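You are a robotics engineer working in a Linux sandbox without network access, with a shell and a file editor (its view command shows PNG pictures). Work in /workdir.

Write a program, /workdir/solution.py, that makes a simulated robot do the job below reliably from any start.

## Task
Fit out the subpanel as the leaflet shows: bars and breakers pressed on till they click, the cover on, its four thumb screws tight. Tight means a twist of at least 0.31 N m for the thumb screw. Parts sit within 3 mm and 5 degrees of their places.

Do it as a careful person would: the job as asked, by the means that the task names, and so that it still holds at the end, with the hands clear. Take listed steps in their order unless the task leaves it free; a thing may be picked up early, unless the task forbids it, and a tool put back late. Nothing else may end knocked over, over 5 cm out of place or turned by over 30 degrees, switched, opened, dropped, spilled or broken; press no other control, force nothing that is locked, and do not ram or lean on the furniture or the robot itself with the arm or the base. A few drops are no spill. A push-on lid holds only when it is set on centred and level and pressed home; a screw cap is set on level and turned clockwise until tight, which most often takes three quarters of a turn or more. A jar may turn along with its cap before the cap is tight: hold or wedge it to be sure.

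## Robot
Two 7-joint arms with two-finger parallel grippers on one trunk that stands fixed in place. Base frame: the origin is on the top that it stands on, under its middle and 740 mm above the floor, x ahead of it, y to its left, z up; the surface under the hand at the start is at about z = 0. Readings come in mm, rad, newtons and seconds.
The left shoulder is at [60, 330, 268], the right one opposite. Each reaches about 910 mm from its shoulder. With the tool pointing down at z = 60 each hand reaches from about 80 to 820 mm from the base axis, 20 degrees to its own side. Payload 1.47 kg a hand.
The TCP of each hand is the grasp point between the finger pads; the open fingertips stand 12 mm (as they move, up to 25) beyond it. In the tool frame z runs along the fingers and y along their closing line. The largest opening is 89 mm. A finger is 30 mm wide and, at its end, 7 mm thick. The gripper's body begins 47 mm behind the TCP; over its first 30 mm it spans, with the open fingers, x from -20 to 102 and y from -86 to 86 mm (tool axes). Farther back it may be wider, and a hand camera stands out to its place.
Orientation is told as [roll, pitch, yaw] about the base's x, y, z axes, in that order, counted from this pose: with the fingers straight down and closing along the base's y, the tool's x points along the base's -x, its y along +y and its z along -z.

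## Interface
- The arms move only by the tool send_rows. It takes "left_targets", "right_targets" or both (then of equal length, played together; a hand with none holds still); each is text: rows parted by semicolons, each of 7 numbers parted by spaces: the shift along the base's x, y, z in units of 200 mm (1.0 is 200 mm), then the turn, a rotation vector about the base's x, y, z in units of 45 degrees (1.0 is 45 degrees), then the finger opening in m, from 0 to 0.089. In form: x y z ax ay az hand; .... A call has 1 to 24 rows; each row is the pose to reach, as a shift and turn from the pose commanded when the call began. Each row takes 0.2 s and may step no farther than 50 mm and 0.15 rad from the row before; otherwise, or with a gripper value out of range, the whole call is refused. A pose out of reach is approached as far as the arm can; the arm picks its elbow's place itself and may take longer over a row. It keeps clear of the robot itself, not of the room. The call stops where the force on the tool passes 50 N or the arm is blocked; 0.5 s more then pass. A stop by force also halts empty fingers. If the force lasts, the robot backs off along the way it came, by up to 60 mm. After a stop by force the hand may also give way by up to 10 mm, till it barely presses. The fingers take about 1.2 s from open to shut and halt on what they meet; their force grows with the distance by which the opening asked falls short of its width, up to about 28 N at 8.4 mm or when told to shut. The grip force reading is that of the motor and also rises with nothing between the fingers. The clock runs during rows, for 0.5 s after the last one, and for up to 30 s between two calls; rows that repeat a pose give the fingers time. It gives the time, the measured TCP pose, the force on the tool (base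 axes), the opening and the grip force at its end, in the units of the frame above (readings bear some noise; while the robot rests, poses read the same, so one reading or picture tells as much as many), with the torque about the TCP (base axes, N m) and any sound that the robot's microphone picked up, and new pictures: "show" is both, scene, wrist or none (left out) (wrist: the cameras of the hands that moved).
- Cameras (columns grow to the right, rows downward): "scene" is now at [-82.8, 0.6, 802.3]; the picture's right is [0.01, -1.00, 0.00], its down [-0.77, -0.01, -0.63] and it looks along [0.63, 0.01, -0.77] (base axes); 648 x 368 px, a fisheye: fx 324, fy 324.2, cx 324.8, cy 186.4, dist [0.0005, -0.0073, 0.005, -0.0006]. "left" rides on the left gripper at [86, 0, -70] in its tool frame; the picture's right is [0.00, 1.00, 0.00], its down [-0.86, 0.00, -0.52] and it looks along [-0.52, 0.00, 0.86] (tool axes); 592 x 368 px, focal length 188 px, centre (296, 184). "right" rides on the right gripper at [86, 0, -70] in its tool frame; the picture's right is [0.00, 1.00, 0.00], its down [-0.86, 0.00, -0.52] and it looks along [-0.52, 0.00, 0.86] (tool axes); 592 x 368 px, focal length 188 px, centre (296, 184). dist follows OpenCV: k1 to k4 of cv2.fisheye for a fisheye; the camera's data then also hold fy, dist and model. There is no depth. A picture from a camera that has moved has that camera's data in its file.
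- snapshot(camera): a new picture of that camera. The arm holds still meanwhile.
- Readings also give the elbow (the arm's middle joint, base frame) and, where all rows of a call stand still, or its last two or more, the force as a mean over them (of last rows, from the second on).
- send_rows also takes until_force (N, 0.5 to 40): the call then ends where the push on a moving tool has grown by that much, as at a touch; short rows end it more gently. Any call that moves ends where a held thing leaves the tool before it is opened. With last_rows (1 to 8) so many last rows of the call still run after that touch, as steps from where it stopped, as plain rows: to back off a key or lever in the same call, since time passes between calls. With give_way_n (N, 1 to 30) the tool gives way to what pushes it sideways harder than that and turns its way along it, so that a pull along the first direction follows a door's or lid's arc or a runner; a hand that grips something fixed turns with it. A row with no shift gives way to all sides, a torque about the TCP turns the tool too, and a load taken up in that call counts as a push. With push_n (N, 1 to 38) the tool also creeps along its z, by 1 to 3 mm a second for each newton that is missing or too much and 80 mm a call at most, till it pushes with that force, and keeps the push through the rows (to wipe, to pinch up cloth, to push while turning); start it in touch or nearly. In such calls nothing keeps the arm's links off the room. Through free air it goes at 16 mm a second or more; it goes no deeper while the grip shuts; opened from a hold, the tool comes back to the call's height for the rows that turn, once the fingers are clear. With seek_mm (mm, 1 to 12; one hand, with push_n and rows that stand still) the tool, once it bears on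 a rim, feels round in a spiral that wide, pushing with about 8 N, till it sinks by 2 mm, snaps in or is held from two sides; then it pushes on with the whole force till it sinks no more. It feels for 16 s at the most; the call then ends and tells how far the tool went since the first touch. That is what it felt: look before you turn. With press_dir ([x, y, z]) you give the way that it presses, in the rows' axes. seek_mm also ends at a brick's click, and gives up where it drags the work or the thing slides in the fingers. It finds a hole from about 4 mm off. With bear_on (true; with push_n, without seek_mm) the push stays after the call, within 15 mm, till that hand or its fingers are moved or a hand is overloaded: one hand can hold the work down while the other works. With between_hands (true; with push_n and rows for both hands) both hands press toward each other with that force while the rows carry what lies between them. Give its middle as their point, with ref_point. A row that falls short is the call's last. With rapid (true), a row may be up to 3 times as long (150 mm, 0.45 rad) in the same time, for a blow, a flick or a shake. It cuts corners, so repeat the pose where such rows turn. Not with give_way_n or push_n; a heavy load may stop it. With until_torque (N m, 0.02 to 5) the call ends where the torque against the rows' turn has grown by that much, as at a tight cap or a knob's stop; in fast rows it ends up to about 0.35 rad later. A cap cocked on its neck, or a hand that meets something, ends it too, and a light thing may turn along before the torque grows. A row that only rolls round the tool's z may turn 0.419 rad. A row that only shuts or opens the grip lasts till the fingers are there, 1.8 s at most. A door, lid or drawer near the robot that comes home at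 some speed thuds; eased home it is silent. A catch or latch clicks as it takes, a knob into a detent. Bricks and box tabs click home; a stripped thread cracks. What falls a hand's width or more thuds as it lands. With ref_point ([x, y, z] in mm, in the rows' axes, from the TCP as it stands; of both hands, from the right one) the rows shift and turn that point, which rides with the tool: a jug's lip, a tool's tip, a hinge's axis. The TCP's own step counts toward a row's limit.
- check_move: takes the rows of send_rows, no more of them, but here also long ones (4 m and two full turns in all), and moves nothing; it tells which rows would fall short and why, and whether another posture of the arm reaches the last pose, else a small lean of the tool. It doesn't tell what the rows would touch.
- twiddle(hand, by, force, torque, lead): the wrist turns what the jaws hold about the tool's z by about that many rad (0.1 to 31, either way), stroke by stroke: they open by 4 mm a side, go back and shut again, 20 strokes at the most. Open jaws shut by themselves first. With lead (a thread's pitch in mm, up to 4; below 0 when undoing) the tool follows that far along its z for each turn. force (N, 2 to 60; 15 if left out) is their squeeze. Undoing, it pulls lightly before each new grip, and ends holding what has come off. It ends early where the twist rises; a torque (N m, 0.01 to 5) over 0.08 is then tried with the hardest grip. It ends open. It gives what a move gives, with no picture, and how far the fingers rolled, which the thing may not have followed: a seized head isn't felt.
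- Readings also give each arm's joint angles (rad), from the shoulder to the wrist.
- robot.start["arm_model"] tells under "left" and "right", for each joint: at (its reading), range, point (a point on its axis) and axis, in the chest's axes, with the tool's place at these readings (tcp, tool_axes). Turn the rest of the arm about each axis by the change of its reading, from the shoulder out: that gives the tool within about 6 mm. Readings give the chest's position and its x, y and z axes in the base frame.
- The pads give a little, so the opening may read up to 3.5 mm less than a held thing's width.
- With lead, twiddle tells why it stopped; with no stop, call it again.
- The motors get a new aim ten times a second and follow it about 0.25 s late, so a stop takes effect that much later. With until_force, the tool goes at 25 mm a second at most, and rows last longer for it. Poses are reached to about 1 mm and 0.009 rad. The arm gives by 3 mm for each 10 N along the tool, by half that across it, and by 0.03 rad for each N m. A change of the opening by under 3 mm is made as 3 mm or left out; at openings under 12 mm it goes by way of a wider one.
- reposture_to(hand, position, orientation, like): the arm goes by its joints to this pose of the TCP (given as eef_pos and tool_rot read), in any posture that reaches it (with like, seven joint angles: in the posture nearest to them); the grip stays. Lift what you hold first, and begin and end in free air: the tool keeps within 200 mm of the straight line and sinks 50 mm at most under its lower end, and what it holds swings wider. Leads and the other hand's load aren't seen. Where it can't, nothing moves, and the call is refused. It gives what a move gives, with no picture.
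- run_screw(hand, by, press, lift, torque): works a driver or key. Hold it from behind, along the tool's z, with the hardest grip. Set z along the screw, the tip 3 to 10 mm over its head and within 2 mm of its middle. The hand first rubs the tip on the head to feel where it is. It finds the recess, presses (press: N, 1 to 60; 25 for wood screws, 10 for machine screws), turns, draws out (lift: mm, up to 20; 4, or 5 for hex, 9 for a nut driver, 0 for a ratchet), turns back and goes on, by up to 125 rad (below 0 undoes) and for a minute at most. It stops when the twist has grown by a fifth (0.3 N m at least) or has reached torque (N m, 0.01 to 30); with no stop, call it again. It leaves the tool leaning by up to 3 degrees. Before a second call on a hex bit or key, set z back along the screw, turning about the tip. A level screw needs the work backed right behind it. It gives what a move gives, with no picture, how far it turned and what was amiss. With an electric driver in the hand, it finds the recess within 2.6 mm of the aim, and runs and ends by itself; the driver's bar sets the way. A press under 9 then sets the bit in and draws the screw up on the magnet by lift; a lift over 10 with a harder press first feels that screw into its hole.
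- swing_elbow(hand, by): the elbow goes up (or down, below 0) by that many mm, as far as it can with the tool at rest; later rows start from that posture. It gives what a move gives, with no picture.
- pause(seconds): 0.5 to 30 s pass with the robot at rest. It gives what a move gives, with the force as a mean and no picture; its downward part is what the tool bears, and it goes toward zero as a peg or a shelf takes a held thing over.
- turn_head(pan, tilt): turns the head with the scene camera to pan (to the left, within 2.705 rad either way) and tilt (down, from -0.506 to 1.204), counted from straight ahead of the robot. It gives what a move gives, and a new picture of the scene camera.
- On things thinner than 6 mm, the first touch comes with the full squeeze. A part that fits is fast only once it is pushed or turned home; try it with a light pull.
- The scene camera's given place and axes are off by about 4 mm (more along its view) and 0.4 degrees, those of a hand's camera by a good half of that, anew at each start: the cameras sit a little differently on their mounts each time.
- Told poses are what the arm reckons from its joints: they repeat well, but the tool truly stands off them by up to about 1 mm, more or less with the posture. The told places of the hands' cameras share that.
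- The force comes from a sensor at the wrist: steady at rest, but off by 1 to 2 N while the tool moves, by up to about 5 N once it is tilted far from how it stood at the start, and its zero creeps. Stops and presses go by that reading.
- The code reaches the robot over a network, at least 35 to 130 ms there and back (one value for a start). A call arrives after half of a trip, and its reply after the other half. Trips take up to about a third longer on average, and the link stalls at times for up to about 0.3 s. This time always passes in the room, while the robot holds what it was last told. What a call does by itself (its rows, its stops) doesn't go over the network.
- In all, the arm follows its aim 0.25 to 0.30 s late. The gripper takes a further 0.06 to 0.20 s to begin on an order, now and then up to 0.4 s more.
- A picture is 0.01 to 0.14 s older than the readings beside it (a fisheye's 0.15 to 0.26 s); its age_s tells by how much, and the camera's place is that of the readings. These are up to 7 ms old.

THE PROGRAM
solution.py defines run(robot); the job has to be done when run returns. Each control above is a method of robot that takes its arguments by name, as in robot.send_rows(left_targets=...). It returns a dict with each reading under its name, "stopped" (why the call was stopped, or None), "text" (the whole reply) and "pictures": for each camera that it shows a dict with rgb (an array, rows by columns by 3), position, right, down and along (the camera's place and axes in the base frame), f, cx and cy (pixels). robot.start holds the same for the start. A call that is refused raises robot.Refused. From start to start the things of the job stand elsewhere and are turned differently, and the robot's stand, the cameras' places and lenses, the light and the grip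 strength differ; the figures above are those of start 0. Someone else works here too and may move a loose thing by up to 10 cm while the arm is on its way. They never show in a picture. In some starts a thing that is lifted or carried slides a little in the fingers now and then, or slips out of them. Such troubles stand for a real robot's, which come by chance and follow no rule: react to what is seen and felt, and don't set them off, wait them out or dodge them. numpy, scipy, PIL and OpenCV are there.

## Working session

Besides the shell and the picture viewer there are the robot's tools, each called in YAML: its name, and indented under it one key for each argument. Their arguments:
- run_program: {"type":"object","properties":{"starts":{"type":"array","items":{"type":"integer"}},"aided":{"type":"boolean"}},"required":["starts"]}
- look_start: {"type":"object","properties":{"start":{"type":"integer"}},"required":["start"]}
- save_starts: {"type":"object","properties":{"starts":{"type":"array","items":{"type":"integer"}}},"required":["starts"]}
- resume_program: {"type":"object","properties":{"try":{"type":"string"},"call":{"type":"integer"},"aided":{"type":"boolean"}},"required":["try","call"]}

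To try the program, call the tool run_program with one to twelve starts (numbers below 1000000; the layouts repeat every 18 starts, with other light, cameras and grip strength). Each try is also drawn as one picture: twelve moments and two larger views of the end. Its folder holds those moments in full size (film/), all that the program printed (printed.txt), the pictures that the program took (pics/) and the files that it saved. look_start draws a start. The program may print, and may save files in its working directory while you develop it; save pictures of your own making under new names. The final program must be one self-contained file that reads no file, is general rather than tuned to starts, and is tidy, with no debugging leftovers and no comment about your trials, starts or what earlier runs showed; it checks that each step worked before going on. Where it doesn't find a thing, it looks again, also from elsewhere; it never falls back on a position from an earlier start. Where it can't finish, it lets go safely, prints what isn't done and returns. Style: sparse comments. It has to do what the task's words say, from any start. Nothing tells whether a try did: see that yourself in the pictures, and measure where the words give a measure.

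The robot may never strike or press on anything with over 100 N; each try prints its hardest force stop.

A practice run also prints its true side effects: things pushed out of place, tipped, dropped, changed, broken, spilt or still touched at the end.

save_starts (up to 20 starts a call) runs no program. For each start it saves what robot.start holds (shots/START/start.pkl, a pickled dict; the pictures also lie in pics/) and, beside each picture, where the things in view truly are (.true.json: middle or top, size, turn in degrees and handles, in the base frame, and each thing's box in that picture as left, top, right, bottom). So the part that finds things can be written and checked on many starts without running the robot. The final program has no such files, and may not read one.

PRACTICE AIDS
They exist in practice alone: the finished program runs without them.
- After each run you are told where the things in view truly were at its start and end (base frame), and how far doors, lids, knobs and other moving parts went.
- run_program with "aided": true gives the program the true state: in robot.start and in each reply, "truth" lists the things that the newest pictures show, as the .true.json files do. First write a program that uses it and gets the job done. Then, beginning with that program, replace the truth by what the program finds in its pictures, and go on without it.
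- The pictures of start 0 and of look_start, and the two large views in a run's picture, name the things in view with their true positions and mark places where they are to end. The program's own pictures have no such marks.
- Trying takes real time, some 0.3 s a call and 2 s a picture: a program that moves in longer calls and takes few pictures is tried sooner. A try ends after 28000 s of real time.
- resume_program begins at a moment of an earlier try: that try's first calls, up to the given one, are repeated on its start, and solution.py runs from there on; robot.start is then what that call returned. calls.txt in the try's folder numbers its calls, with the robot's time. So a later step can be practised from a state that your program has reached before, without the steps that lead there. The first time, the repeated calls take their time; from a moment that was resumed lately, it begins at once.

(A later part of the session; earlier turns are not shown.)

```bash
cd /workdir && sed -n 1,330p src/h_job.py
```

```text
# ---------------------------------------------------------------- the job

class Entry(NamedTuple):
    """Heights above a part's place: where to look, where to start feeling, and where it may be let go."""
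    look: float
    feel: float
    free: float


BREAKER_ENTRY, BAR_ENTRY, SCREW_ENTRY, TABLE_ENTRY = Entry(68, 47, 5), Entry(32, 9, 3.8), Entry(19, 10, 2.2), Entry(30, 8, 4)
NUDGES = (0.9, -0.9, 1.8, -1.8, 0, 2.7, -2.7)
COUNTS = {"green": 1, "red": 3, "blue": 3, "white": 2, "screw": 4, "copper": 1, "silver": 1}
TWIST, STROKE = 0.42, 220
LOWEST_EYE = BOX_TOP + 55


class Job:
    def __init__(self, robot):
        self.shared = shared = dict(robot.start, latched=0)
        self.left, self.right = self.hands = [Hand(robot, name, shared) for name in ("left", "right")]
        self.hand = self.left
        self.box = self.board = self.board_home = self.cover = None
        self.loose, self.fitted = [], []

    def known(self, but=None):
        things = [(BOX, self.box), (BOARD, self.board), (COVER, self.cover)]
        things += [(part.shape, part.pose) for part in self.fitted + self.loose if part is not but]
        return [(shape, T) for shape, T in things if T is not None]

    def use(self, hand):
        for other in self.hands:
            if other is not hand:
                other.park()
        self.hand = hand
        return hand

    def upright_at(self, point, yaws, ease=0.92):
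        """The hand and the upright pose that are best for work at a point; the hand in use is preferred."""
        choices = [(hand, pointing_down(point, yaw)) for hand in self.hands for yaw in yaws]

        def cost(choice):
            hand, T = choice
            strain = max(hand.strain(T), hand.strain(shift(z=hand.too_low(T)) @ T))
            return max(strain, ease) + 0.04 * (hand is not self.hand) + 0.003 * norm(rotvec(T @ inv(hand.pose)))
        return min(choices, key=cost)

    def view_from(self, hand, T):
        self.use(hand).travel(hand.within_reach(T), 89)
        return hand.look()

    # ------------------------------------------------------------ finding

    def prepare(self):
        self.right.unwind()
        self.left.unwind()
        for y in (60, -140, 260):
            overview = self.view_from(self.left, pointing_down((520, y, 330), 180))
            self.box = find_box(overview)
            if self.box is not None:
                break
        else:
            raise Trouble("the box was not found")
        self.calibrate(self.right)
        self.calibrate(self.left)
        views = [overview]
        for y in (330, 200, 460):
            views.append(self.view_from(self.left, pointing_down((500, self.box[1, 3] + y, 300), 180)))
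            self.board = find_board(views, self.known())
            if self.board is not None:
                self.survey()
                self.board_home = self.board[:3, 3]
                return
        raise Trouble("the board with the parts was not found")

    def calibrate(self, hand):
        """Finds a hand camera's errors from several pictures of the empty box."""
        views = []
        for yaw, x, y, z, lean in ((180, -30, 0, 200, 0), (180, 10, 0, 150, 20), (90, 0, 40, 200, 0), (90, 0, 0, 130, 0), (30, 30, 0, 200, 0)):
            T = frame(self.box[:3, 3]) @ pointing_down((x, y * hand.side, z), yaw * hand.side) @ spin(Y, -lean)
            views.append(self.view_from(hand, T))
        found = fit(BOX_MARKS, self.box, views, "xyc", (10, 8, 6, 4, 3), lens=hand.lens)
        found = fit(BOX, found.pose, views, "xyc", (3, 2, 1.5, 1.5), lens=hand.lens)
        if found.match < 0.5:
            raise Trouble(f"the {hand.name} camera does not make out the box")
        self.box = found.pose
        balance(views[0], self.box)

    def survey(self, keep=None):
        """Looks the board over and lists the loose parts anew."""
        places = ((-60, 0, 200, 180), (80, 130, 190, 180), (80, -110, 190, 180), (110, -60, 190, 90))
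        views = [self.view_from(self.left, frame(self.board[:3, 3]) @ pointing_down(place[:3], place[3])) for place in places]
        self.loose = [part for part in self.loose if part is keep or self.in_box(part.middle)]
        levels = Relief(self.known()).levels
        for kind, count in COUNTS.items():
            if kind == "screw":
                board = find_board(views[:3], [thing for thing in self.known() if thing[0] is not BOARD])
                self.board = self.board if board is None else board
            count -= sum(part.kind == kind for part in self.fitted + self.loose)
            if count > 0:
                self.loose += [Part(kind, T) for T in find_parts(kind, count, views, self.known(), levels)]
        return views

    def in_box(self, point, margin=0.0):
        return bool((abs(apply(inv(self.box), point)[:2]) < BOX_HALF + margin).all())

    def on_board(self, point):
        return point[2] > BOARD_TOP - 1 and bool((abs(apply(inv(self.board), point)[:2]) < BOARD_HALF + 25).all())

    def track_box(self, view, wide=False, more=()):
        """Follows the box, with all that is in it, to where a picture shows it."""
        if view.eye[2] < LOWEST_EYE:
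            return True
        shape, start = (BOX, self.box) if self.cover is None else (COVER, self.cover)
        others = [(part.shape, part.pose) for part in self.fitted + list(more)]
        places = itertools.product((-75, 0, 75), (-75, 0, 75), range(-16, 17, 2)) if wide else [(0, 0, 0)]
        guesses = [start @ shift(x, y) @ spin(Z, yaw) for x, y, yaw in places]
        seen = fit(shape, start, [view], "xyc", (3, 2, 1.5, 1.5), others)
        if seen.match < 0.6:
            seen = max(seen, best_fit(shape, guesses, [view], 38 if wide else 6, "xyc", others=others), key=lambda f: f.match)
        if seen.match < 0.4:
            return False
        moved = seen.pose @ inv(start)
        for part in self.fitted + [part for part in self.loose if self.in_box(part.middle) and part not in more]:
            part.pose = moved @ part.pose
        self.box, self.cover = moved @ self.box, None if self.cover is None else seen.pose
        return True

    def refind_box(self):
        for y in (0, 60, -60):
            hand, T = self.upright_at(self.box[:3, 3] + (-20, y, 240), [180])
            if self.track_box(self.view_from(hand, T), wide=True):
                return
        raise Trouble("the box is not where it was")

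    def close_views(self, point, known):
        """Two pictures of a point, from sides on which nothing hides it."""
        hand, _ = self.upright_at(point + 60 * Z, [180])
        rim = point + np.array([(0, 0, 0), (10, 0, 0), (-10, 0, 0), (0, 10, 0), (0, -10, 0)])
        poses, costs = {}, {}
        for yaw in range(0, 360, 30):
            T = hand.within_reach(pointing_down((*point[:2], max(point[2] + 75, 130)), yaw))
            eye = apply(T, (86, 0, -70))
            hidden = sum(shape.hides(apply(inv(P), eye), apply(inv(P), rim), -0.5).sum() for shape, P in nearby(known, point))
            poses[yaw] = T
            costs[yaw] = hidden + norm((T[:3, 3] - point)[:2]) / 40 + 50 * (hand.strain(T) > 1) + 0.1 * norm(rotvec(T @ inv(hand.pose)))
        pairs = [(a, b) for a in poses for b in poses if abs(wrap(a - b)) in (90, 120)]
        return [self.view_from(hand, poses[yaw]) for yaw in min(pairs, key=lambda pair: 1.1 * costs[pair[0]] + costs[pair[1]])]

    def inspect(self, kind, point, guess=None):
        """Looks closely for a part at or near a point; one that shows only at a distance is looked at again."""
        known = self.known()
        levels = Relief(known).levels
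        for _ in range(2):
            views = self.close_views(point, known)
            found = find_parts(kind, 1, views, known, levels, guess, self.in_box(point, 30) and self.cover is None)
            if not found:
                return None
            guess = found[0]
            part = Part(kind, guess)
            if norm((part.middle - point)[:2]) < 35:
                break
            point = part.middle
        part.sure = True
        self.loose.append(part)
        return part

    def hunt(self, kind):
        """Searches for a part: over the board, then over the box and the rest of the table."""
        views = self.survey()
        for part in [part for part in self.loose if part.kind == kind]:
            self.loose.remove(part)
            found = self.inspect(kind, part.middle, part.pose)
            if found:
                return found
        tried = []
        for x, y in [(None, None), (-30, 80), (-30, -80), (-30, 560), (-130, 330), (130, 80), (-130, 80), (-30, -330), (-30, -520)]:
            if x is not None:
                hand, T = self.upright_at(self.box[:3, 3] + (x, y, 210), [180])
                views = [self.view_from(hand, T)]
            marks = [seed for view in views for seed in seeds(kind, view, self.known(), x is not None)]
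            fresh = 0
            for _, point, _ in sorted(marks, key=lambda seed: -seed[0]):
                if fresh < (4 if x is None else 2) and all(norm((point - other)[:2]) > 45 for other in tried):
                    fresh += 1
                    tried.append(point)
                    with suppress(Trouble):
                        found = self.inspect(kind, point)
                        if found:
                            return found
        return None

    def locate(self, kind, goal, part):
        """A loose part of this kind whose pose is known well, if possible the one last handled."""
        if part not in self.loose:
            parts = [part for part in self.loose if part.kind == kind]
            part = min(parts, key=lambda p: norm(p.middle - goal[:3, 3]) + 300 * p.turns_needed, default=None)
        if part and part.sure:
            return part
        found = None
        if part:
            self.loose.remove(part)
            found = self.inspect(kind, part.middle, part.pose)
            if found and norm(found.middle - part.middle) < 8:
                found.failed, found.doubted = part.failed, part.doubted
        return found or self.hunt(kind)

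    # ------------------------------------------------------------ moving parts

    def free_holes(self):
        holes = [self.box @ shift(x, y, SCREW_REST) for x, y in SCREW_HOLES]
        return [T for T in holes if not any(part.is_at(T) for part in self.fitted + self.loose)]

    def resting_places(self, part, turns, relief, hand):
        """Poses on open ground near the board where a part may be set down for this hand, with their costs."""
        grid = self.board[:3, 3] + [(x, y, 0) for x in range(-100, 141, 20) for y in range(-100, 241, 20)]
        room = relief.room(grid) - (25 if part.kind == "screw" else 52)
        strain = hand.strain(np.array([pointing_down(point + 140 * Z, 180) for point in grid]))
        stretch = (np.linalg.norm((grid - hand.shoulder)[:, :2], axis=1) - 430).clip(0) / 10 * (turns > 0)
        costs = np.where((room > 0) & (strain < 0.98), 0.1 * (60 - room).clip(0) + np.linalg.norm(grid - part.middle, axis=1) / 100 + stretch, np.inf)
        targets, extras = [], []
        for _ in range(5):
            point, cost = grid[costs.argmin()], costs.min()
            costs[np.linalg.norm(grid - point, axis=1) < 70] = np.inf
            for rest, yaw in itertools.product(part.rests(turns) if cost < np.inf else [], range(0, 360, 15)):
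                T = resting(part.shape, spin(Z, yaw) @ rest)
                targets.append(frame((point - part.shape.middle(T)) * [1, 1, 0] + relief.levels(point)[0] * Z) @ T)
                extras.append(cost)
        if turns == 1 and targets:
            nexts = np.array([[axes(part.shape.middle(T) + 8 * Z, side * np.cross(T[:3, 2], Z), -Z - 1.2 * T[:3, 2]) @ shift(z=-22)
                               for T in targets] for side in (1, -1)])
            later = [effort(hand, poses, 90) + 50 * (relief.margins_kept(poses, body_points(40)) < 4) for poses in nexts]
            extras += np.min(later, 0).clip(0, 60) - 15
        return targets, extras

    def plan(self, part, goal):
        """A move straight to the goal or, failing that, to where the part can be taken better."""
        others = self.known(but=part)
        here = Relief(others)
        yaws = range(0, 360, 15) if part.kind == "screw" else (0, 180) if part.kind in BAR_PLACES else (0,)
        finisher = min(self.hands, key=lambda hand: norm(hand.shoulder - goal[:3, 3]))
        options = [(0, [goal @ spin(Z, yaw) for yaw in yaws], 0, here)]
        if part.kind in COLOURS:
            # Between two neighbours the fingers cannot follow a breaker all the way: it slides down the last bit.
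            options.append((12, [goal], 0, Relief([(shape, T if shape is BOX else shift(z=-MOST_DROP) @ T) for shape, T in others])))
        if part.kind == "screw" and not (part.turns_needed == 0 and self.in_box(part.middle)):
            holes = [T for T in self.free_holes() if finisher.strain(T @ pointing_down((0, 0, 100), 180)) < 1]
            options.append((8, [T @ spin(Z, yaw) for T in holes for yaw in yaws], 0, here))
        picker = min(self.hands, key=lambda hand: norm(hand.shoulder - part.middle))
        for turns in range(part.turns_needed + 1):
            taker = finisher if turns == part.turns_needed == 0 and not part.failed else picker
            options.append((60 + 30 * turns + 80 * (turns == part.turns_needed), *self.resting_places(part, turns, here, taker), here))
        best = None
        for (cost, targets, extras, relief), hand in itertools.product(options, self.hands):
            extras = np.add(extras, cost + 4 * (hand is not self.hand))
            best = plan_move(hand, part, np.array(targets), extras, here, relief, best.cost if best else np.inf) or best
        return best

    def push_free(self, part, goal, limit):
        """Slides a hemmed-in part, or the board beside it, if that makes a move cheaper than `limit`; tells whether it did."""
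        def displace(parts, way):
            for other in parts:
                other.pose = frame(way) @ other.pose
            self.board = self.board if part in parts else frame(way) @ self.board

        hand, others = min(self.hands, key=lambda hand: norm(hand.shoulder - part.middle)), self.known(but=part)
        riders = [other for other in self.loose if other is not part and self.on_board(other.middle)]
        aboard = [self.board] + [other.pose for other in riders]
        fixed = Relief([thing for thing in self.known() if all(thing[1] is not T for T in aboard)])
        around, beside = Relief(others), Relief([thing for thing in self.known() if thing[0] is not BOARD])
        options = [(*push, [part]) for push in itertools.islice(pushes(hand, part.shape, part.pose, (30, 50, 80, 120), 1, around, around), 8)]
        options += [(cost + 30, T, way, riders) for cost, T, way in pushes(hand, BOARD, self.board, (20,), 8, fixed, beside)
                    if norm(self.board[:3, 3] + way - self.board_home) < 42]
        best = None
        for cost, T, way, parts in options:
            displace(parts, way)
            move = self.plan(part, goal)
            displace(parts, -way)
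            if move and move.cost + cost / 2 < limit:
                limit, best = move.cost + cost / 2, (T, way, parts)
        if best is None:
            return False
        T, way, parts = best
        self.use(hand).travel(shift(z=40) @ T, 0)
        if hand.ease_to(T[2, 3]):
            raise Trouble("the fingers met something")
        displace(parts, way)
        part.sure = False
        hand.slide(way + 5 * unit(way), 2.5, until_force=8 if part in parts else 28)
        hand.slide(-3 * unit(way))
        if part not in parts:
            self.survey(keep=part)
        return True

    def pick(self, part, move):
        """Takes a part up and tells the tool's pose on it."""
        hand = self.use(move.hand)
        hand.travel(shift(z=45) @ part.pose @ move.grasp, move.opening)
        views, others = [hand.look()], nearby(self.known(but=part), part.middle)
        dofs = "xy" if part.kind == "screw" else "xyc"
        seen = best_fit(part.shape, [part.pose], views, 4, dofs, (3, 2, 1.5, 1.5), others)
        if seen.match > 0.35 and norm(part.shape.middle(seen.pose) - part.middle) < 4.5:
            part.pose = seen.pose
        elif not part.doubted and len(views[0].outline(part.shape, part.pose, others)[0]) > 20:
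            part.doubted = True
            raise Trouble("it is not where it was")
        T = part.pose @ move.grasp
        part.failed.append(T)
        hand.swing(shift(z=42) @ T)
        if hand.ease_to(T[2, 3]) and hand.at[2] > T[2, 3] + 2:
            raise Trouble("the fingers met something")
        hand.grip(0)
        if abs(hand.opening - move.width) > 2.5:
            raise Trouble(f"the fingers closed to {hand.opening} mm, not {move.width}")
        grasp = inv(part.pose) @ T @ frame((inv(T) @ hand.pose)[:3, 3] * [1, 0, 1])
        hand.hold(part.shape, grasp)
        return grasp

    def lift(self, hand):
        """Draws a held thing gently off its place, giving way sideways where it sticks."""
        height = hand.at[2] + 14
        for _ in range(4):
            rest = hand.force
            if not hand.ease_to(height, 1.5, 5):
                hand.rise(12)
                return
            hand.slide(0.3 * (hand.force - rest) * [1, 1, 0] - Z)
        raise Trouble("it sticks where it is")
```

```bash
cd /workdir && sed -n 331,640p src/h_job.py
```

```text
    def aim(self, part, hand, place, grasp, height):
        """Brings a held part right over a place in the box by sight; tells that place and the tool's pose on the part."""
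        for _ in range(3):
            view = hand.look()
            held = in_hand(part.kind, grasp, view)
            hand.hold(part.shape, held)
            part.pose = hand.pose @ inv(held)
            if not self.track_box(view, more=[part]):
                raise Trouble("the box does not show where it was")
            target = self.box @ place
            if part.kind == "screw" and view.eye[2] > LOWEST_EYE:
                hole = fit(COVER_HOLE, target, [view], "xy", (3, 2, 1.5), [(part.shape, part.pose)])
                target = hole.pose if hole.match > 0.45 and norm((hole.pose - target)[:3, 3]) < 2.5 else target
            T = shift(z=height) @ target @ held
            near = norm(rotvec(T @ inv(hand.pose))) < 0.05 and norm((T[:3, 3] - hand.at)[:2]) < 4
            hand.swing(T)
            if near:
                break
        return target, held

    def feel_in(self, part, hand, T, entry, stop=-2.0):
        """Lowers a held part till the tool is `stop` above T, feeling for the way in where it catches."""
        def arrived():
            hand.ease_to(T[2, 3] + stop, 1.4 if entry is BREAKER_ENTRY else 1.0)
            return hand.at[2] - T[2, 3] < max(entry.free, stop + 1.5)
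        if hand.ease_to(T[2, 3] + entry.feel, 4, 5):
            return False
        if arrived():
            return True
        if entry is BREAKER_ENTRY:
            for nudge in NUDGES:
                aside = (T[:3, 3] + nudge * self.box[:3, 1] - hand.at) * [1, 1, 0]
                hand.rows([2 * Z, 2 * Z + aside])
                if arrived():
                    return True
        elif entry is not TABLE_ENTRY:
            for _ in range(2):
                hand.seek()
                if hand.at[2] - T[2, 3] < entry.free:
                    return True
        return False

    def put(self, part, move, grasp):
        """Sets a held part down at the move's target."""
        hand, target, in_box = move.hand, move.target, self.in_box(move.target[:3, 3])
        entry = SCREW_ENTRY if part.kind == "screw" else BAR_ENTRY if part.kind in BAR_PLACES else BREAKER_ENTRY
        entry, place, held, stop = entry if in_box else TABLE_ENTRY, inv(self.box) @ target, grasp, -2.0
        hand.travel(shift(z=entry.look) @ target @ grasp)
        for _ in range(2):
            if in_box:
                target, held = self.aim(part, hand, place, grasp, entry.look)
            else:
                held = in_hand(part.kind, grasp, hand.look())
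                hand.swing(shift(z=entry.look) @ target @ held)
            T = target @ held
            if entry is BREAKER_ENTRY:
                stop = clearance(Relief([(other.shape, other.pose) for other in self.fitted]), T, move)
            if self.feel_in(part, hand, T, entry, stop):
                hand.release(move.release)
                part.pose, part.sure, part.failed, part.doubted = target, in_box, [], False
                return
            hand.ease_to(T[2, 3] + entry.look, 3, 8)
        raise Trouble("it does not go into its place")

    def carry(self, part, move):
        """Takes a part to the move's target or, failing that, back to where it was."""
        part.sure, hand = False, move.hand
        grasp = self.pick(part, move)
        origin = part.pose
        try:
            self.lift(hand)
            try:
                self.put(part, move, grasp)
            except Slipped:
                raise
            except Trouble:
                part.pose = origin
                hand.travel(shift(z=20) @ origin @ grasp)
                in_hole = part.kind == "screw" and part.turns_needed == 0
                self.feel_in(part, hand, origin @ grasp, SCREW_ENTRY if in_hole else TABLE_ENTRY)
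                hand.release(move.opening)
                raise
        except Slipped:
            part.pose, part.failed = hand.pose @ inv(grasp), []
            below = Relief(self.known(but=part)).levels(part.middle)[0]
            part.pose = shift(z=below - apply(part.pose, part.shape.points)[:, 2].min()) @ part.pose
            for other in self.loose:
                other.sure &= norm(other.middle - part.middle) > 110
            raise

    def bring_nearer(self, part, goal):
        move = self.plan(part, goal)
        cost = move.cost if move else np.inf
        if cost > AWKWARD and not part.is_at(goal) and self.push_free(part, goal, cost):
            return
        if move:
            self.carry(part, move)
        elif not part.is_at(goal):
            raise Trouble("there is no room to grasp it")

    def let_go(self):
        """Sets down what a hand holds, opens it a little and lifts it clear."""
        hand = self.hand
        if len(hand.load):
            with suppress(Slipped):
                hand.ease_to(hand.at[2] - apply(hand.pose, hand.load)[:, 2].min(), 2)
        if hand.asked < 3 < hand.opening:
            hand.release(hand.opening + 6)
        hand.rise()

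    # ------------------------------------------------------------ fastening

    def press_on(self, part):
        """Presses a bar, or a breaker beside its toggle, with shut fingertips."""
        spot, turn = ((0, 0, BAR_TOP), 90) if part.kind in BAR_PLACES else ((-19, 0, BREAKER_TOP), 0)
        yaw = heading(self.box[:3, 0]) + turn
        self.hand.rise()
        hand, T = self.upright_at(apply(part.pose, spot) + tip_reach(0) * Z, (yaw, yaw + 180))
        self.use(hand).travel(shift(z=16) @ T, 0)
        sits = hand.ease_to(T[2, 3] - 4, 1.2) and hand.at[2] < T[2, 3] + 5
        if sits:
            hand.press(T[2, 3] - 5)
        hand.slide((0, 0, 30))
        if not sits:
            raise Trouble("it does not sit in its place")

    def press_home(self, *more):
        """Presses the nearest bars and breakers till each of them has been heard to latch; one may spring up again."""
        parts = [part for part in self.fitted + list(more) if part.kind != "screw"]
        centre = more[0].middle if more else self.hand.at
        for part in sorted(parts, key=lambda part: norm(part.middle - centre)):
            if self.shared["latched"] < len(parts) and (self.cover is None or part.kind in COLOURS):
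                self.press_on(part)
        if self.shared["latched"] < len(parts):
            raise Trouble("it did not click")

    def tighten(self, part):
        """Turns a screw that stands in its hole down till it is tight, and checks that its knob has come down."""
        self.hand.rise()
        point = apply(part.pose, (0, 0, 16.5 + tip_reach(25)))
        hand, _ = self.upright_at(point, [180], 0.88)
        T = pointing_down(point, heading(point - hand.shoulder) + 180 + STROKE / 2)
        self.use(hand).travel(shift(z=30) @ T, 37)
        seen = fit(part.shape, part.pose, [hand.look()], "xy", (3, 2, 1.5, 1.5))
        pose = seen.pose if seen.match > 0.45 and norm((seen.pose - part.pose)[:3, 3]) < 2.5 else part.pose
        T = frame((pose - part.pose)[:3, 3]) @ T
        hand.swing(shift(z=20) @ T)
        if hand.ease_to(T[2, 3]) and hand.at[2] > T[2, 3] + 2:
            raise Trouble("the fingers met something")
        for n in range(1, 13):
            stopped = hand.move("twiddle", hand=hand.name, by=STROKE * DEG, force=15, torque=TWIST, lead=1.0)
            if stopped:
                break
            hand.swing(shift(z=-min(0.4 * n, 2.5)) @ T)
        hand.slide((0, 0, 30), opening=40)
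        hand.swing(shift(z=30) @ T)
        seen = fit(part.shape, shift(z=-2) @ pose, [hand.look()], "z", (4, 3, 2, 1.5, 1.5))
        if "torque asked for" not in (stopped or "") or (seen.match > 0.45 and seen.pose[2, 3] > SCREW_REST - 1.2):
            raise Trouble("it does not turn down tight")

    def install(self, kind, place):
        """Brings a part of this kind to a place in the box and fastens it there."""
        part, misfit = None, False
        for _ in range(16):
            try:
                part = self.locate(kind, self.box @ place, part)
                if part is None:
                    break
                if misfit or not part.is_at(self.box @ place):
                    misfit = False
                    self.bring_nearer(part, self.box @ place)
                if part.is_at(self.box @ place):
                    part.pose, part.sure, misfit = self.box @ place, False, True
                    self.tighten(part) if kind == "screw" else self.press_home(part)
                    self.loose.remove(part)
                    self.fitted.append(part)
                    return
            except Trouble as why:
                print(f"{kind}: {why}; trying again")
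                if part:
                    part.sure = False
                self.let_go()
                if self.in_box(self.hand.at, 30) or "box" in str(why):
                    self.refind_box()
        raise Trouble("it could not be fitted" if part else "it was not found")

    # ------------------------------------------------------------ the cover

    def locate_cover(self, guess):
        """The cover's pose, from a search and then from two pictures right above it."""
        known = [thing for thing in self.known() if thing[0] is BOX]
        places = [self.box[:3, 3] + (x, y, 0) for x, y in ((0, -370), (0, -200), (0, -520), (0, 0))]
        for place in places if guess is None else [guess[:3, 3]] + places:
            views = [self.view_from(self.right, pointing_down((place[0] - 20, place[1], 300), 180))]
            on_box = self.in_box(place, 60)
            cover = find_cover(views, [] if on_box else known, 65 if on_box else 20, [] if guess is None else [guess])
            if cover is not None:
                views.append(self.view_from(self.right, pointing_down(cover[:3, 3] + (0, 20, 190), -90)))
                seen = fit(COVER, cover, views, "xyzabc", (6, 4, 3, 2, 1.5))
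                if seen.match > 0.45:
                    return seen.pose
        return None

    def cover_in_hand(self, grasp, view):
        """The tool's pose on the held cover, which may have sagged about the line between the fingertips."""
        fits = [fit(COVER, about(inv(grasp), 5 * Z, spin(Y, sag)), [view.from_tool()], "xyzabc", (10, 8, 6, 4, 3, 2, 1.5))
                for sag in range(-12, 31, 6)]
        start = max(fits, key=lambda f: f.match).pose
        fits = [fit(COVER, start @ shift(y=slide), [view.from_tool()], "xyzabc", (5, 3, 2, 1.5)) for slide in range(-16, 17, 4)]
        seen = max(fits, key=lambda f: f.match)
        if seen.match < 0.45:
            raise Trouble("it does not show in the hand")
        self.right.hold(COVER, inv(seen.pose))
        return inv(seen.pose)

    def pick_cover(self, cover, seat):
        """Takes the cover where a handle bends down, so that it cannot swing about the handle."""
        hand = self.right
        grasps = np.array([pointing_down((a * HANDLE[0], b * 35, COVER_THICK + 1 + tip_reach(10)), -90 * b) for a in (1, -1) for b in (1, -1)])
        grasp = grasps[(effort(hand, cover @ grasps, 100) + effort(hand, seat @ grasps, 60)).argmin()]
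        hand.travel(shift(z=50) @ cover @ grasp, 36)
        seen = fit(COVER, cover, [hand.look()], "xyc", (5, 4, 3, 2, 1.5))
        if seen.match < 0.45:
            raise Trouble("it is not where it was")
        T = seen.pose @ grasp
        hand.swing(shift(z=45) @ T)
        if hand.ease_to(T[2, 3]) and hand.at[2] > T[2, 3] + 3:
            raise Trouble("the fingers met something")
        hand.grip(0)
        if not 6 < hand.opening < 14:
            raise Trouble("the handle is not between the fingers")
        hand.hold(COVER, grasp)
        self.lift(hand)
        return self.cover_in_hand(grasp, hand.look())

    def put_cover(self, grasp, place):
        """Carries the cover high enough for it to sag on the way, levels it and lowers it round the breakers."""
        hand = self.right
        hand.slide((0, 0, max(0, 290 - hand.at[2])), 8)
        hand.swing(shift(z=150) @ self.box @ place @ grasp)
        for n, nudge in enumerate(((0, 0), (0, 0), (0, 1.2), (0, -1.2), (1, 0), (-1, 0))):
            for height in (110, 60, 34, 26)[2 * bool(n):]:
                grasp = self.cover_in_hand(grasp, hand.look())
                T = shift(*nudge) @ self.box @ place @ grasp
                hand.swing(shift(z=height) @ T)
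            hand.ease_to(T[2, 3] - 3, 1.0)
            if hand.at[2] - T[2, 3] < 4:
                hand.release(30)
                return
            hand.ease_to(T[2, 3] + 34, 2, 8)
        raise Trouble("it does not go round the breakers")

    def install_cover(self):
        cover = None
        self.track_box(self.view_from(self.right, pointing_down(self.box[:3, 3] + (0, 20, 190), -90)))
        for _ in range(8):
            try:
                cover = self.locate_cover(cover)
                if cover is None:
                    break
                place = shift(z=BOX_TOP) @ spin(Z, 180 * (angle(self.box[:3, 0], cover[:3, 0]) > 90))
                seat = self.box @ place
                if abs(apply(cover, COVER.points) - apply(seat, COVER.points)).max() < 3:
                    self.cover = seat
                    return
                self.put_cover(self.pick_cover(cover, seat), place)
                cover = seat
            except Trouble as why:
                print(f"cover: {why}; trying again")
                self.let_go()
        raise Trouble("it could not be put on" if cover is not None else "it was not found")


def run(robot):
    job = Job(robot)
    steps = [("finding the box and the parts", job.prepare)]
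    steps += [(f"{metal} bar", partial(job.install, metal, shift(*at, BAR_SEAT))) for metal, at in BAR_PLACES.items()]
    steps += [(f"{colour} breaker in slot {int(slot)}", partial(job.install, colour, shift(0, (slot - 5.5) * SLOT_PITCH, BREAKER_SEAT)))
              for colour, slot in BREAKER_STEPS]
    steps += [("cover", job.install_cover)]
    steps += [(f"thumb screw {n}", partial(job.install, "screw", shift(*at, SCREW_REST))) for n, at in enumerate(SCREW_HOLES, 1)]
    steps += [("all breakers latched", job.press_home)]
    try:
        while steps:
            steps[0][1]()
            print("done:", steps.pop(0)[0])
    except Trouble as why:
        print(f"{steps[0][0]}: {why}")
        print("not done:", ", ".join(name for name, _ in steps))
    with suppress(Trouble):
        job.let_go()
        job.hand.park()
```

```bash
cd /workdir && cat dev/tum.py dev/u1.py dev/dbg.py dev/build.sh dev/tr.sh dev/sub.py dev/util.py dev/data.py dev/v3.py
```

```text
class Signs:
    """What in a picture speaks for or against an unknown part of some kind, given the things already known."""

    def __init__(self, view, kind, known, relief):
        self.view, self.shape = view, SHAPES[kind]
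        pixels = np.dstack(np.meshgrid(*map(np.arange, view.size[::-1])))
        slope = view.on_level(pixels, 0) - view.eye
        self.ground = np.zeros(view.size, np.float32)
        for z in np.arange(2, 96, 2):
            self.ground[relief.height[relief.cells(view.eye + slope * (1 - z / view.eye[2]))] >= z] = z
        self.ground[view.free == 0] = 999
        rgb, unknown = view.img * view.gain, view.beside(known, True)
        names = ("black", kind) if kind in COLOURS else ("black" if kind == "screw" else kind,) * 2
        tones = [tone(rgb, name) for name in names]
        self.tones = np.array([np.minimum(2 * t - 1, np.where(unknown, most, 0.1 * most)) for t, most in zip(tones, (0.5, 1))])
        self.bank = np.array([cv2.dilate(layer.astype(np.int16), np.ones((3, 3))) for layer in view.bank])

    def lookup(self, points):
        pixels = self.view.project(points)
        u, v = ((pixels[..., k] + 0.5).astype(int).clip(0, self.view.size[1 - k] - 1) for k in (0, 1))
        return pixels, u, v, points[..., 2] > self.ground[v, u] - 2

    def rate(self, poses, edges):
        R, at = poses[:, :3, :3].transpose(0, 2, 1), poses[:, None, :3, 3]
        eye = unit(np.einsum("ni,nij->nj", self.view.eye - poses[:, :3, 3], poses[:, :3, :3]) - self.shape.middle(np.eye(4)))
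        points, normals, top = self.shape.skin
        _, u, v, shown = self.lookup(points @ R + at)
        score = (self.tones[top, v, u] * (1 + 2 * top) * shown * (eye @ normals.T).clip(0)).mean(1) * 4
        if edges:
            rows = self.shape.rows[::2]
            one, other = eye @ rows[:, 6:9].T, eye @ rows[:, 9:12].T
            pixels, u, v, shown = self.lookup(rows[:, :3] @ R + at)
            along = self.view.project((rows[:, :3] + rows[:, 3:6]) @ R + at) - pixels
            layer = 16 + np.round(np.arctan2(-along[..., 0], along[..., 1]) * 8 / np.pi).astype(int) % 8
            shown &= (one * other < 0) | ((one > 0) & (other > 0) & (rows[:, 15] > 0))
            score += edges * ((self.bank[layer, v, u] / 127 - 0.15) * shown).mean(1) * 2.5
        return score


def tumbled(kind, views, known, point, span, verbose=False):
    shape, relief, chance = SHAPES[kind], Relief(known), np.random.default_rng(0)
    signs = [Signs(view, kind, known, relief) for view in views]
    middle = shape.middle(np.eye(4))

    def placed(turns, middles):
        poses = np.tile(np.eye(4), (len(middles), 1, 1))
        poses[:, :3, :3] = turns
        poses[:, :3, 3] = middles - turns @ middle
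        return poses

    def sunk(poses):
        points = shape.skin[0][::3] @ poses[:, :3, :3].transpose(0, 2, 1) + poses[:, None, :3, 3]
        return relief.height[relief.cells(points)] - points[..., 2]

    def rate(poses, edges):
        depth = sunk(poses)
        return sum(s.rate(poses, edges) for s in signs) / len(signs) - 2 * (depth > 2).mean(1) + 0.01 * (depth.max(1) + 4).clip(None, 0)
    n = 12000
    poses = placed(Rotation.random(n, random_state=1).as_matrix(), point + chance.uniform(-span, span, (n, 3)) * [1, 1, 0])
    poses[:, 2, 3] += np.quantile(sunk(poses), 0.96, 1)
    scores = np.concatenate([rate(some, 0) for some in np.split(poses, 6)])
    for keep, step, edges in ((400, 9, 0), (250, 7, 0), (200, 5, 0.5), (150, 4, 1), (100, 3, 1), (80, 2.5, 1), (60, 2, 1), (50, 1.5, 1), (40, 1, 1)):
        poses = poses[np.argsort(-scores)[:keep]]
        brood = 2400 // keep
        steps = chance.normal(0, step, (keep, brood, 6)) * (np.arange(brood) > 0)[:, None]
        steps = steps.reshape(-1, 6)
        parents = np.repeat(poses, brood, 0)
        poses = placed(Rotation.from_rotvec(steps[:, 3:] / 35).as_matrix() @ parents[:, :3, :3], parents[:, :3, 3] + parents[:, :3, :3] @ middle + 0.7 * steps[:, :3])
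        scores = rate(poses, edges).reshape(keep, brood)
        poses, scores = poses.reshape(keep, brood, 4, 4)[np.arange(keep), scores.argmax(1)], scores.max(1)
    others = nearby(known, point)
    fits = [fit(shape, T, views, "xyzabc", (4, 3, 2, 1.5, 1.5), others) for T in poses[np.argsort(-scores)[:20]]]
    final = rate(np.array([f.pose for f in fits]), 0)
    if verbose:
        for f, s, c in list(zip(fits, np.sort(-scores), final))[:verbose]: print('   %.2f col %.2f m %.2f ev %.0f' % (-s, c, f.match, f.evidence), shape.middle(f.pose).round(), f.pose[:3, 2], f.pose[:3, 0])
    return max(zip(fits, final), key=lambda pair: pair[0].match + 0.5 * pair[1])
import sys,time; sys.path.insert(0,'/workdir/dev')
from data import *
load_src(globals()); exec(open('dev/tum.py').read())
print({k:len(s.skin[0]) for k,s in SHAPES.items()},{k:len(s.rows) for k,s in SHAPES.items()})
ims=[]
for run,ks,kind,pt in (('019_start3',(45,46,47),'blue',(490,90,40)),('019_start9',(39,40,41),'blue',(520,70,40))):
    L=getlog('runs/'+run); S=pickle.load(open('runs/%s/states.pkl'%run,'rb')); V=views(globals(),[L[k] for k in ks],True)
    st=[s for s in S if s['call']<L[ks[0]]['call']][-1]
    known=[(BOX,st['box']),(BOARD,st['board'])]+[(SHAPES[k],T) for k,T in st['fitted']]
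    t=time.time(); f,c=tumbled(kind,V,known,np.array(pt,float),70,8); print('%.1fs'%(time.time()-t),f.match,c,SHAPES[kind].middle(f.pose))
    ims+=[draw(globals(),v,[(SHAPES[kind],f.pose)],3,(160,140)) for v in V]
sheet(ims,3)


import pickle as _pk, time as _time, sys as _sys, traceback as _tb
np.set_printoptions(precision=1, suppress=True, linewidth=200)
_LOG, _S, _N, _JOB, _STATES = [], {}, [0], [], []
_F = open('trace.txt', 'w')
def _t(*a):
    print('%4.0f #%d' % (_S.get('clock', 0), _N[0]), *a, file=_F, flush=True)
def _who(skip=2):
    names, f = [], _sys._getframe(skip)
    while f and len(names) < 5:
        n = f.f_code.co_name
        if not n.startswith(('_', '<')) and n not in ('call', 'rows', 'run', 'install', 'move', 'slide', 'carry'): names.append(n)
        f = f.f_back
    return '<'.join(names[:4])
def _p(T):
    return '%s tilt %.0f yaw %.1f' % (T[:3, 3], angle(T[:3, 2], Z), heading(T[:3, 0]))
def lean_and_yaw(T):
    lean = unit(np.cross(-Z, T[:3, 2])) * angle(-Z, T[:3, 2]) * DEG
    return lean, heading(-(frame(turn=-lean) @ T)[:3, 0])
_call0 = Hand.call
def _call(self, control, **a):
    _N[0] += 1
    try: r = _call0(self, control, **a)
    except Trouble as e:
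        _N[0] -= 1; _t('  REFUSED', control, e); raise
    _S.update(self.shared)
    if control != 'snapshot':
        lean, yaw = lean_and_yaw(self.pose)
        extra = [l[:200] for l in r['text'].splitlines() if not l.startswith(('clock', 'left_', 'right_', 'chest', 'head', 'truth', 'pictures', 'left joints', 'right joints', 'stops so', 'hardest press'))]
        extra = [e.replace('the force on the tool changed by as much as was asked', 'TOUCH')[:(60 if 'TOUCH' in e or 'as much as' in e else 200)] for e in extra]
        _t('    .', self.name[0], _who(), self.at, 'ln', (lean[:2] / DEG).round(), 'yaw %.0f' % yaw, 'F', self.force, *(['T', (1000 * np.array(self.shared[self.name + '_torque'])).round()] if r['stopped'] else []), 'op', self.opening, *extra, 'J', (np.array(self.shared[self.name + '_joint angles']) / DEG).round().astype(int))
    return r
Hand.call = _call
_look0 = Hand.look
def _look(self):
    v = _look0(self)
    picture = self.shared['pictures'][self.name]
    _LOG.append(dict(picture, tool=self.pose, opening=self.opening, cam=self.name, lens=self.lens.copy(), gain=self.gain.copy(), tag=_who(), truth=self.shared.get('truth'), clock=self.shared['clock'], call=_N[0], joints=self.shared[self.name + '_joint angles']))
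    _t('   look', len(_LOG) - 1, self.name[0], _who())
    return v
Hand.look = _look
def _wrap(owner, name, before=None, after=None):
    f0 = owner[name] if isinstance(owner, dict) else getattr(owner, name)
    def _f(*a, **k):
        if before: before(*a, **k)
        c = _time.process_time()
        r = f0(*a, **k)
        if after: after(r, _time.process_time() - c, *a, **k)
        return r
    owner.__setitem__(name, _f) if isinstance(owner, dict) else setattr(owner, name, _f)
def _state(job):
    return dict(call=_N[0], box=job.box, board=job.board, cover=job.cover, hand=job.hand.name, lens=[h.lens.copy() for h in job.hands], gain=[h.gain.copy() for h in job.hands],
                loose=[(p.kind, p.pose, p.sure, list(p.failed)) for p in job.loose], fitted=[(p.kind, p.pose) for p in job.fitted])
def _plan(m, c, job, part, goal):
    _STATES.append(dict(_state(job), what='plan', part=job.loose.index(part), goal=goal))
    if not m: return _t('PLAN none', part.kind, _p(part.pose), 'cpu %.1f' % c)
    a, b = part.pose @ m.grasp, m.target @ m.grasp
    _t('PLAN', part.kind, _p(part.pose), '->', _p(m.target), m.hand.name, 'cost %.0f w %s op %s rel %s' % (m.cost, m.width, m.opening, m.release), 'g', m.grasp[:3, 3], 'leans %.0f %.0f' % (angle(a[:3, 2], -Z), angle(b[:3, 2], -Z)), 'cpu %.1f' % c)
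_wrap(Job, 'plan', after=_plan)
_wrap(Job, 'install', before=lambda job, kind, place: (_JOB.append(job), _STATES.append(dict(_state(job), what='install ' + kind)), _t('INSTALL', kind, place[:3, 3])))
_wrap(Job, 'install_cover', before=lambda job: (_STATES.append(dict(_state(job), what='cover')), _t('INSTALL cover')))
_wrap(Job, 'survey', after=lambda r, c, job, keep=None: (_t('SURVEY cpu %.0f board' % c, _p(job.board)), [_t('   ', p.kind, _p(p.pose)) for p in job.loose]))
_wrap(Job, 'calibrate', after=lambda r, c, job, h: _t('CAL', h.name, _p(job.box), (h.lens / LENS_DOUBT)))
_wrap(Job, 'inspect', after=lambda r, c, job, kind, point, guess=None: _t('INSPECT', kind, point, '->', r and _p(r.pose), 'cpu %.0f' % c))
_wrap(Job, 'hunt', before=lambda job, kind: _t('HUNT', kind))
_wrap(Job, 'push_free', before=lambda job, part, goal, limit: _t('PUSH', part.kind))
_wrap(Job, 'let_go', before=lambda job: _t('LET GO'))
_wrap(Job, 'locate_cover', after=lambda r, c, job, g: _t('COVER', r is not None and _p(r)))
_fit0 = fit
def fit(shape, start, views, *a, **k):
    r = _fit0(shape, start, views, *a, **k)
    n = _sys._getframe(1).f_code.co_name
    if n in ('sighted', 'track_box', 'tighten', 'cover_in_hand', 'pick_cover', 'locate_cover', 'calibrate', 'press_home', 'put_cover', 'check'):
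        _t('  fit', n, 'd', (r.pose - start)[:3, 3], 'turn', rotvec(r.pose @ inv(start)) / DEG, 'm %.2f' % r.match)
    return r
_best0 = best_fit
def best_fit(shape, guesses, *a, **k):
    r = _best0(shape, guesses, *a, **k)
    if _sys._getframe(1).f_code.co_name in ('pick', 'track_box'):
        _t('  fit', _sys._getframe(1).f_code.co_name, 'd', (r.pose - guesses[0])[:3, 3], 'turn', rotvec(r.pose @ inv(guesses[0])) / DEG, 'm %.2f' % r.match)
    return r
_wrap(globals(), 'in_hand', after=lambda r, c, kind, grasp, view: _t('  in_hand d', (inv(r) - inv(grasp))[:3, 3], 'turn', rotvec(inv(r) @ grasp) / DEG, 'm %.2f' % _fit0(SHAPES[kind], inv(r), [view.from_tool()], '', (1.5,)).match))
_print0 = print
def print(*a, **k):
    if 'file' in k: return _print0(*a, **k)
    _t('PRINT', *a)
    if not str(a[0]).startswith('done'): _print0('%.0f' % _S.get('clock', 0), *a)
_run0 = run
def run(robot):
    try: _run0(robot)
    except Exception:
        _t(_tb.format_exc()); _print0(_tb.format_exc()[-900:])
    finally:
        _t('END'); _print0('end', _S.get('clock'), 'calls', _N[0], 'pics', len(_LOG), 'cpu %.0f' % _time.process_time())
        for l in _LOG: l['rgb'] = cv2.imencode('.png', l['rgb'])[1]
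        _pk.dump(_LOG, open('log.pkl', 'wb')); _pk.dump(_STATES, open('states.pkl', 'wb'))
#!/bin/bash
# build.sh [extra dev files]
cd /workdir; cat src/*.py "$@" > solution.py; python3 -m py_compile solution.py
#!/bin/bash
# tr.sh run t0 t1 [all]
f=/workdir/runs/$1/trace.txt
if [ "$4" = all ]; then awk -v a=$2 -v b=$3 '$1>=a && $1<=b' $f
elif [ "$4" = top ]; then awk -v a=$2 -v b=$3 '$1>=a && $1<=b' $f | grep -v '^ *[0-9]* #[0-9]*     \.' | grep -v ' look '
else awk -v a=$2 -v b=$3 '$1>=a && $1<=b' $f | grep -v 'follow<\|settle_at<'; fi | sed 's/hardest press of base, trunk or arm so far: [0-9]* N//; s/stopped in row \([0-9]*\) ([a-z]* hand): /@\1 /; s/; the commanded.*//; s/<carry//; s/slide<lower/lower/; s/  */ /g; s/-0\.\([] ]\)/0\1/g; s/\.\([] ]\)/\1/g' | cut -c1-190
def sub(name, *pairs):
    p='/workdir/src/'+name; s=open(p).read()
    for old,new in zip(pairs[::2],pairs[1::2]):
        assert s.count(old)==1,(s.count(old),old)
        s=s.replace(old,new)
    open(p,'w').write(s)
def between(name,a,b,new):
    p='/workdir/src/'+name; s=open(p).read()
    i=s.index(a); j=len(s) if b is None else s.index(b,i)
    open(p,'w').write(s[:i]+new+s[j:])
import pickle,sys,glob,os
import numpy as np,cv2
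np.set_printoptions(precision=2,suppress=True,linewidth=170)
def load_src(g,*names):
    for f in sorted(glob.glob('/workdir/src/*.py')):
        if not names or os.path.basename(f)[0] in names: exec(compile(open(f).read(),f,'exec'),g)
def draw(g,view,items,sc=3,crop=None,gamma=.7,pad=25):
    im=cv2.resize(view.rgb[...,::-1],None,fx=sc,fy=sc,interpolation=cv2.INTER_CUBIC);im=(255*(im/255.)**gamma).astype(np.uint8)
    allp=[]
    for k,(sh,T) in enumerate(items):
        idx=sh.seen(g['apply'](g['inv'](T),view.eye));P=g['apply'](T,sh.rows[idx,:3]);uv=view.project(P);ok=view.shows(P)
        for p,o in zip(uv,ok):
            if o: cv2.circle(im,tuple(int(v) for v in ((p+.5)*sc-.5)*8),int(7 if sc<4 else 11),[(0,255,255),(255,0,255),(255,255,0),(0,255,0)][k%4],-1,cv2.LINE_AA,3)
        allp.append(uv)
    if crop:
        c=view.project(items[0][1][:3,3]) if len(crop)==2 else crop[2:]
        w,h=crop[:2];x=int(np.clip(c[0]-w/2,0,592-w));y=int(np.clip(c[1]-h/2,0,368-h))
        im=im[int(y*sc):int(y*sc)+int(h*sc),int(x*sc):int(x*sc)+int(w*sc)]
    return im
def sheet(ims,cols,name='/workdir/v/m.png'):
    ims=list(ims)
    while len(ims)%cols: ims.append(ims[0]*0)
    cv2.imwrite(name,np.vstack([np.hstack(ims[i:i+cols]) for i in range(0,len(ims),cols)]))
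def getlog(run):
    L=pickle.load(open(run+'/log.pkl','rb'))
    for l in L:
        if l['rgb'].ndim<3: l['rgb']=cv2.imdecode(l['rgb'],1)
    return L
import sys; sys.path.insert(0,'/workdir/dev')
from util import *
def runs(s): return f'/workdir/runs/00{8 if s in (0,1,2,3,4,5,6,8) else 9}_start{s}'
BOXY={0:-120,1:-120,2:-120,3:-20,4:-20,5:-120,6:-120,7:-70,8:-120,9:-20,10:-120,11:-20,12:-20,13:80,14:-70,15:-120,16:-120,17:-70}
def log(s): return getlog(runs(s) if isinstance(s,int) else s)
def views(g,L,own=False):
    lens={'left':np.zeros(10),'right':np.zeros(10)}
    gain={'left':np.ones(3),'right':np.ones(3)}
    return [g['View'](l,l['tool'],l['opening'],l['lens'] if own else lens[l['cam']],l['gain'] if own else gain[l['cam']]) for l in L]
import sys; sys.path.insert(0,'/workdir/dev')
from data import *
ims=[]
for run,ks in eval(sys.argv[1]):
    L=getlog('runs/'+run)
    for k in ks: ims.append(L[k]['rgb'][:305,:,::-1])
sheet(ims,int(sys.argv[2]) if len(sys.argv)>2 else 3)
```

```bash
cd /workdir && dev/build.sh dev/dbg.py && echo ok
```

```text
ok
```

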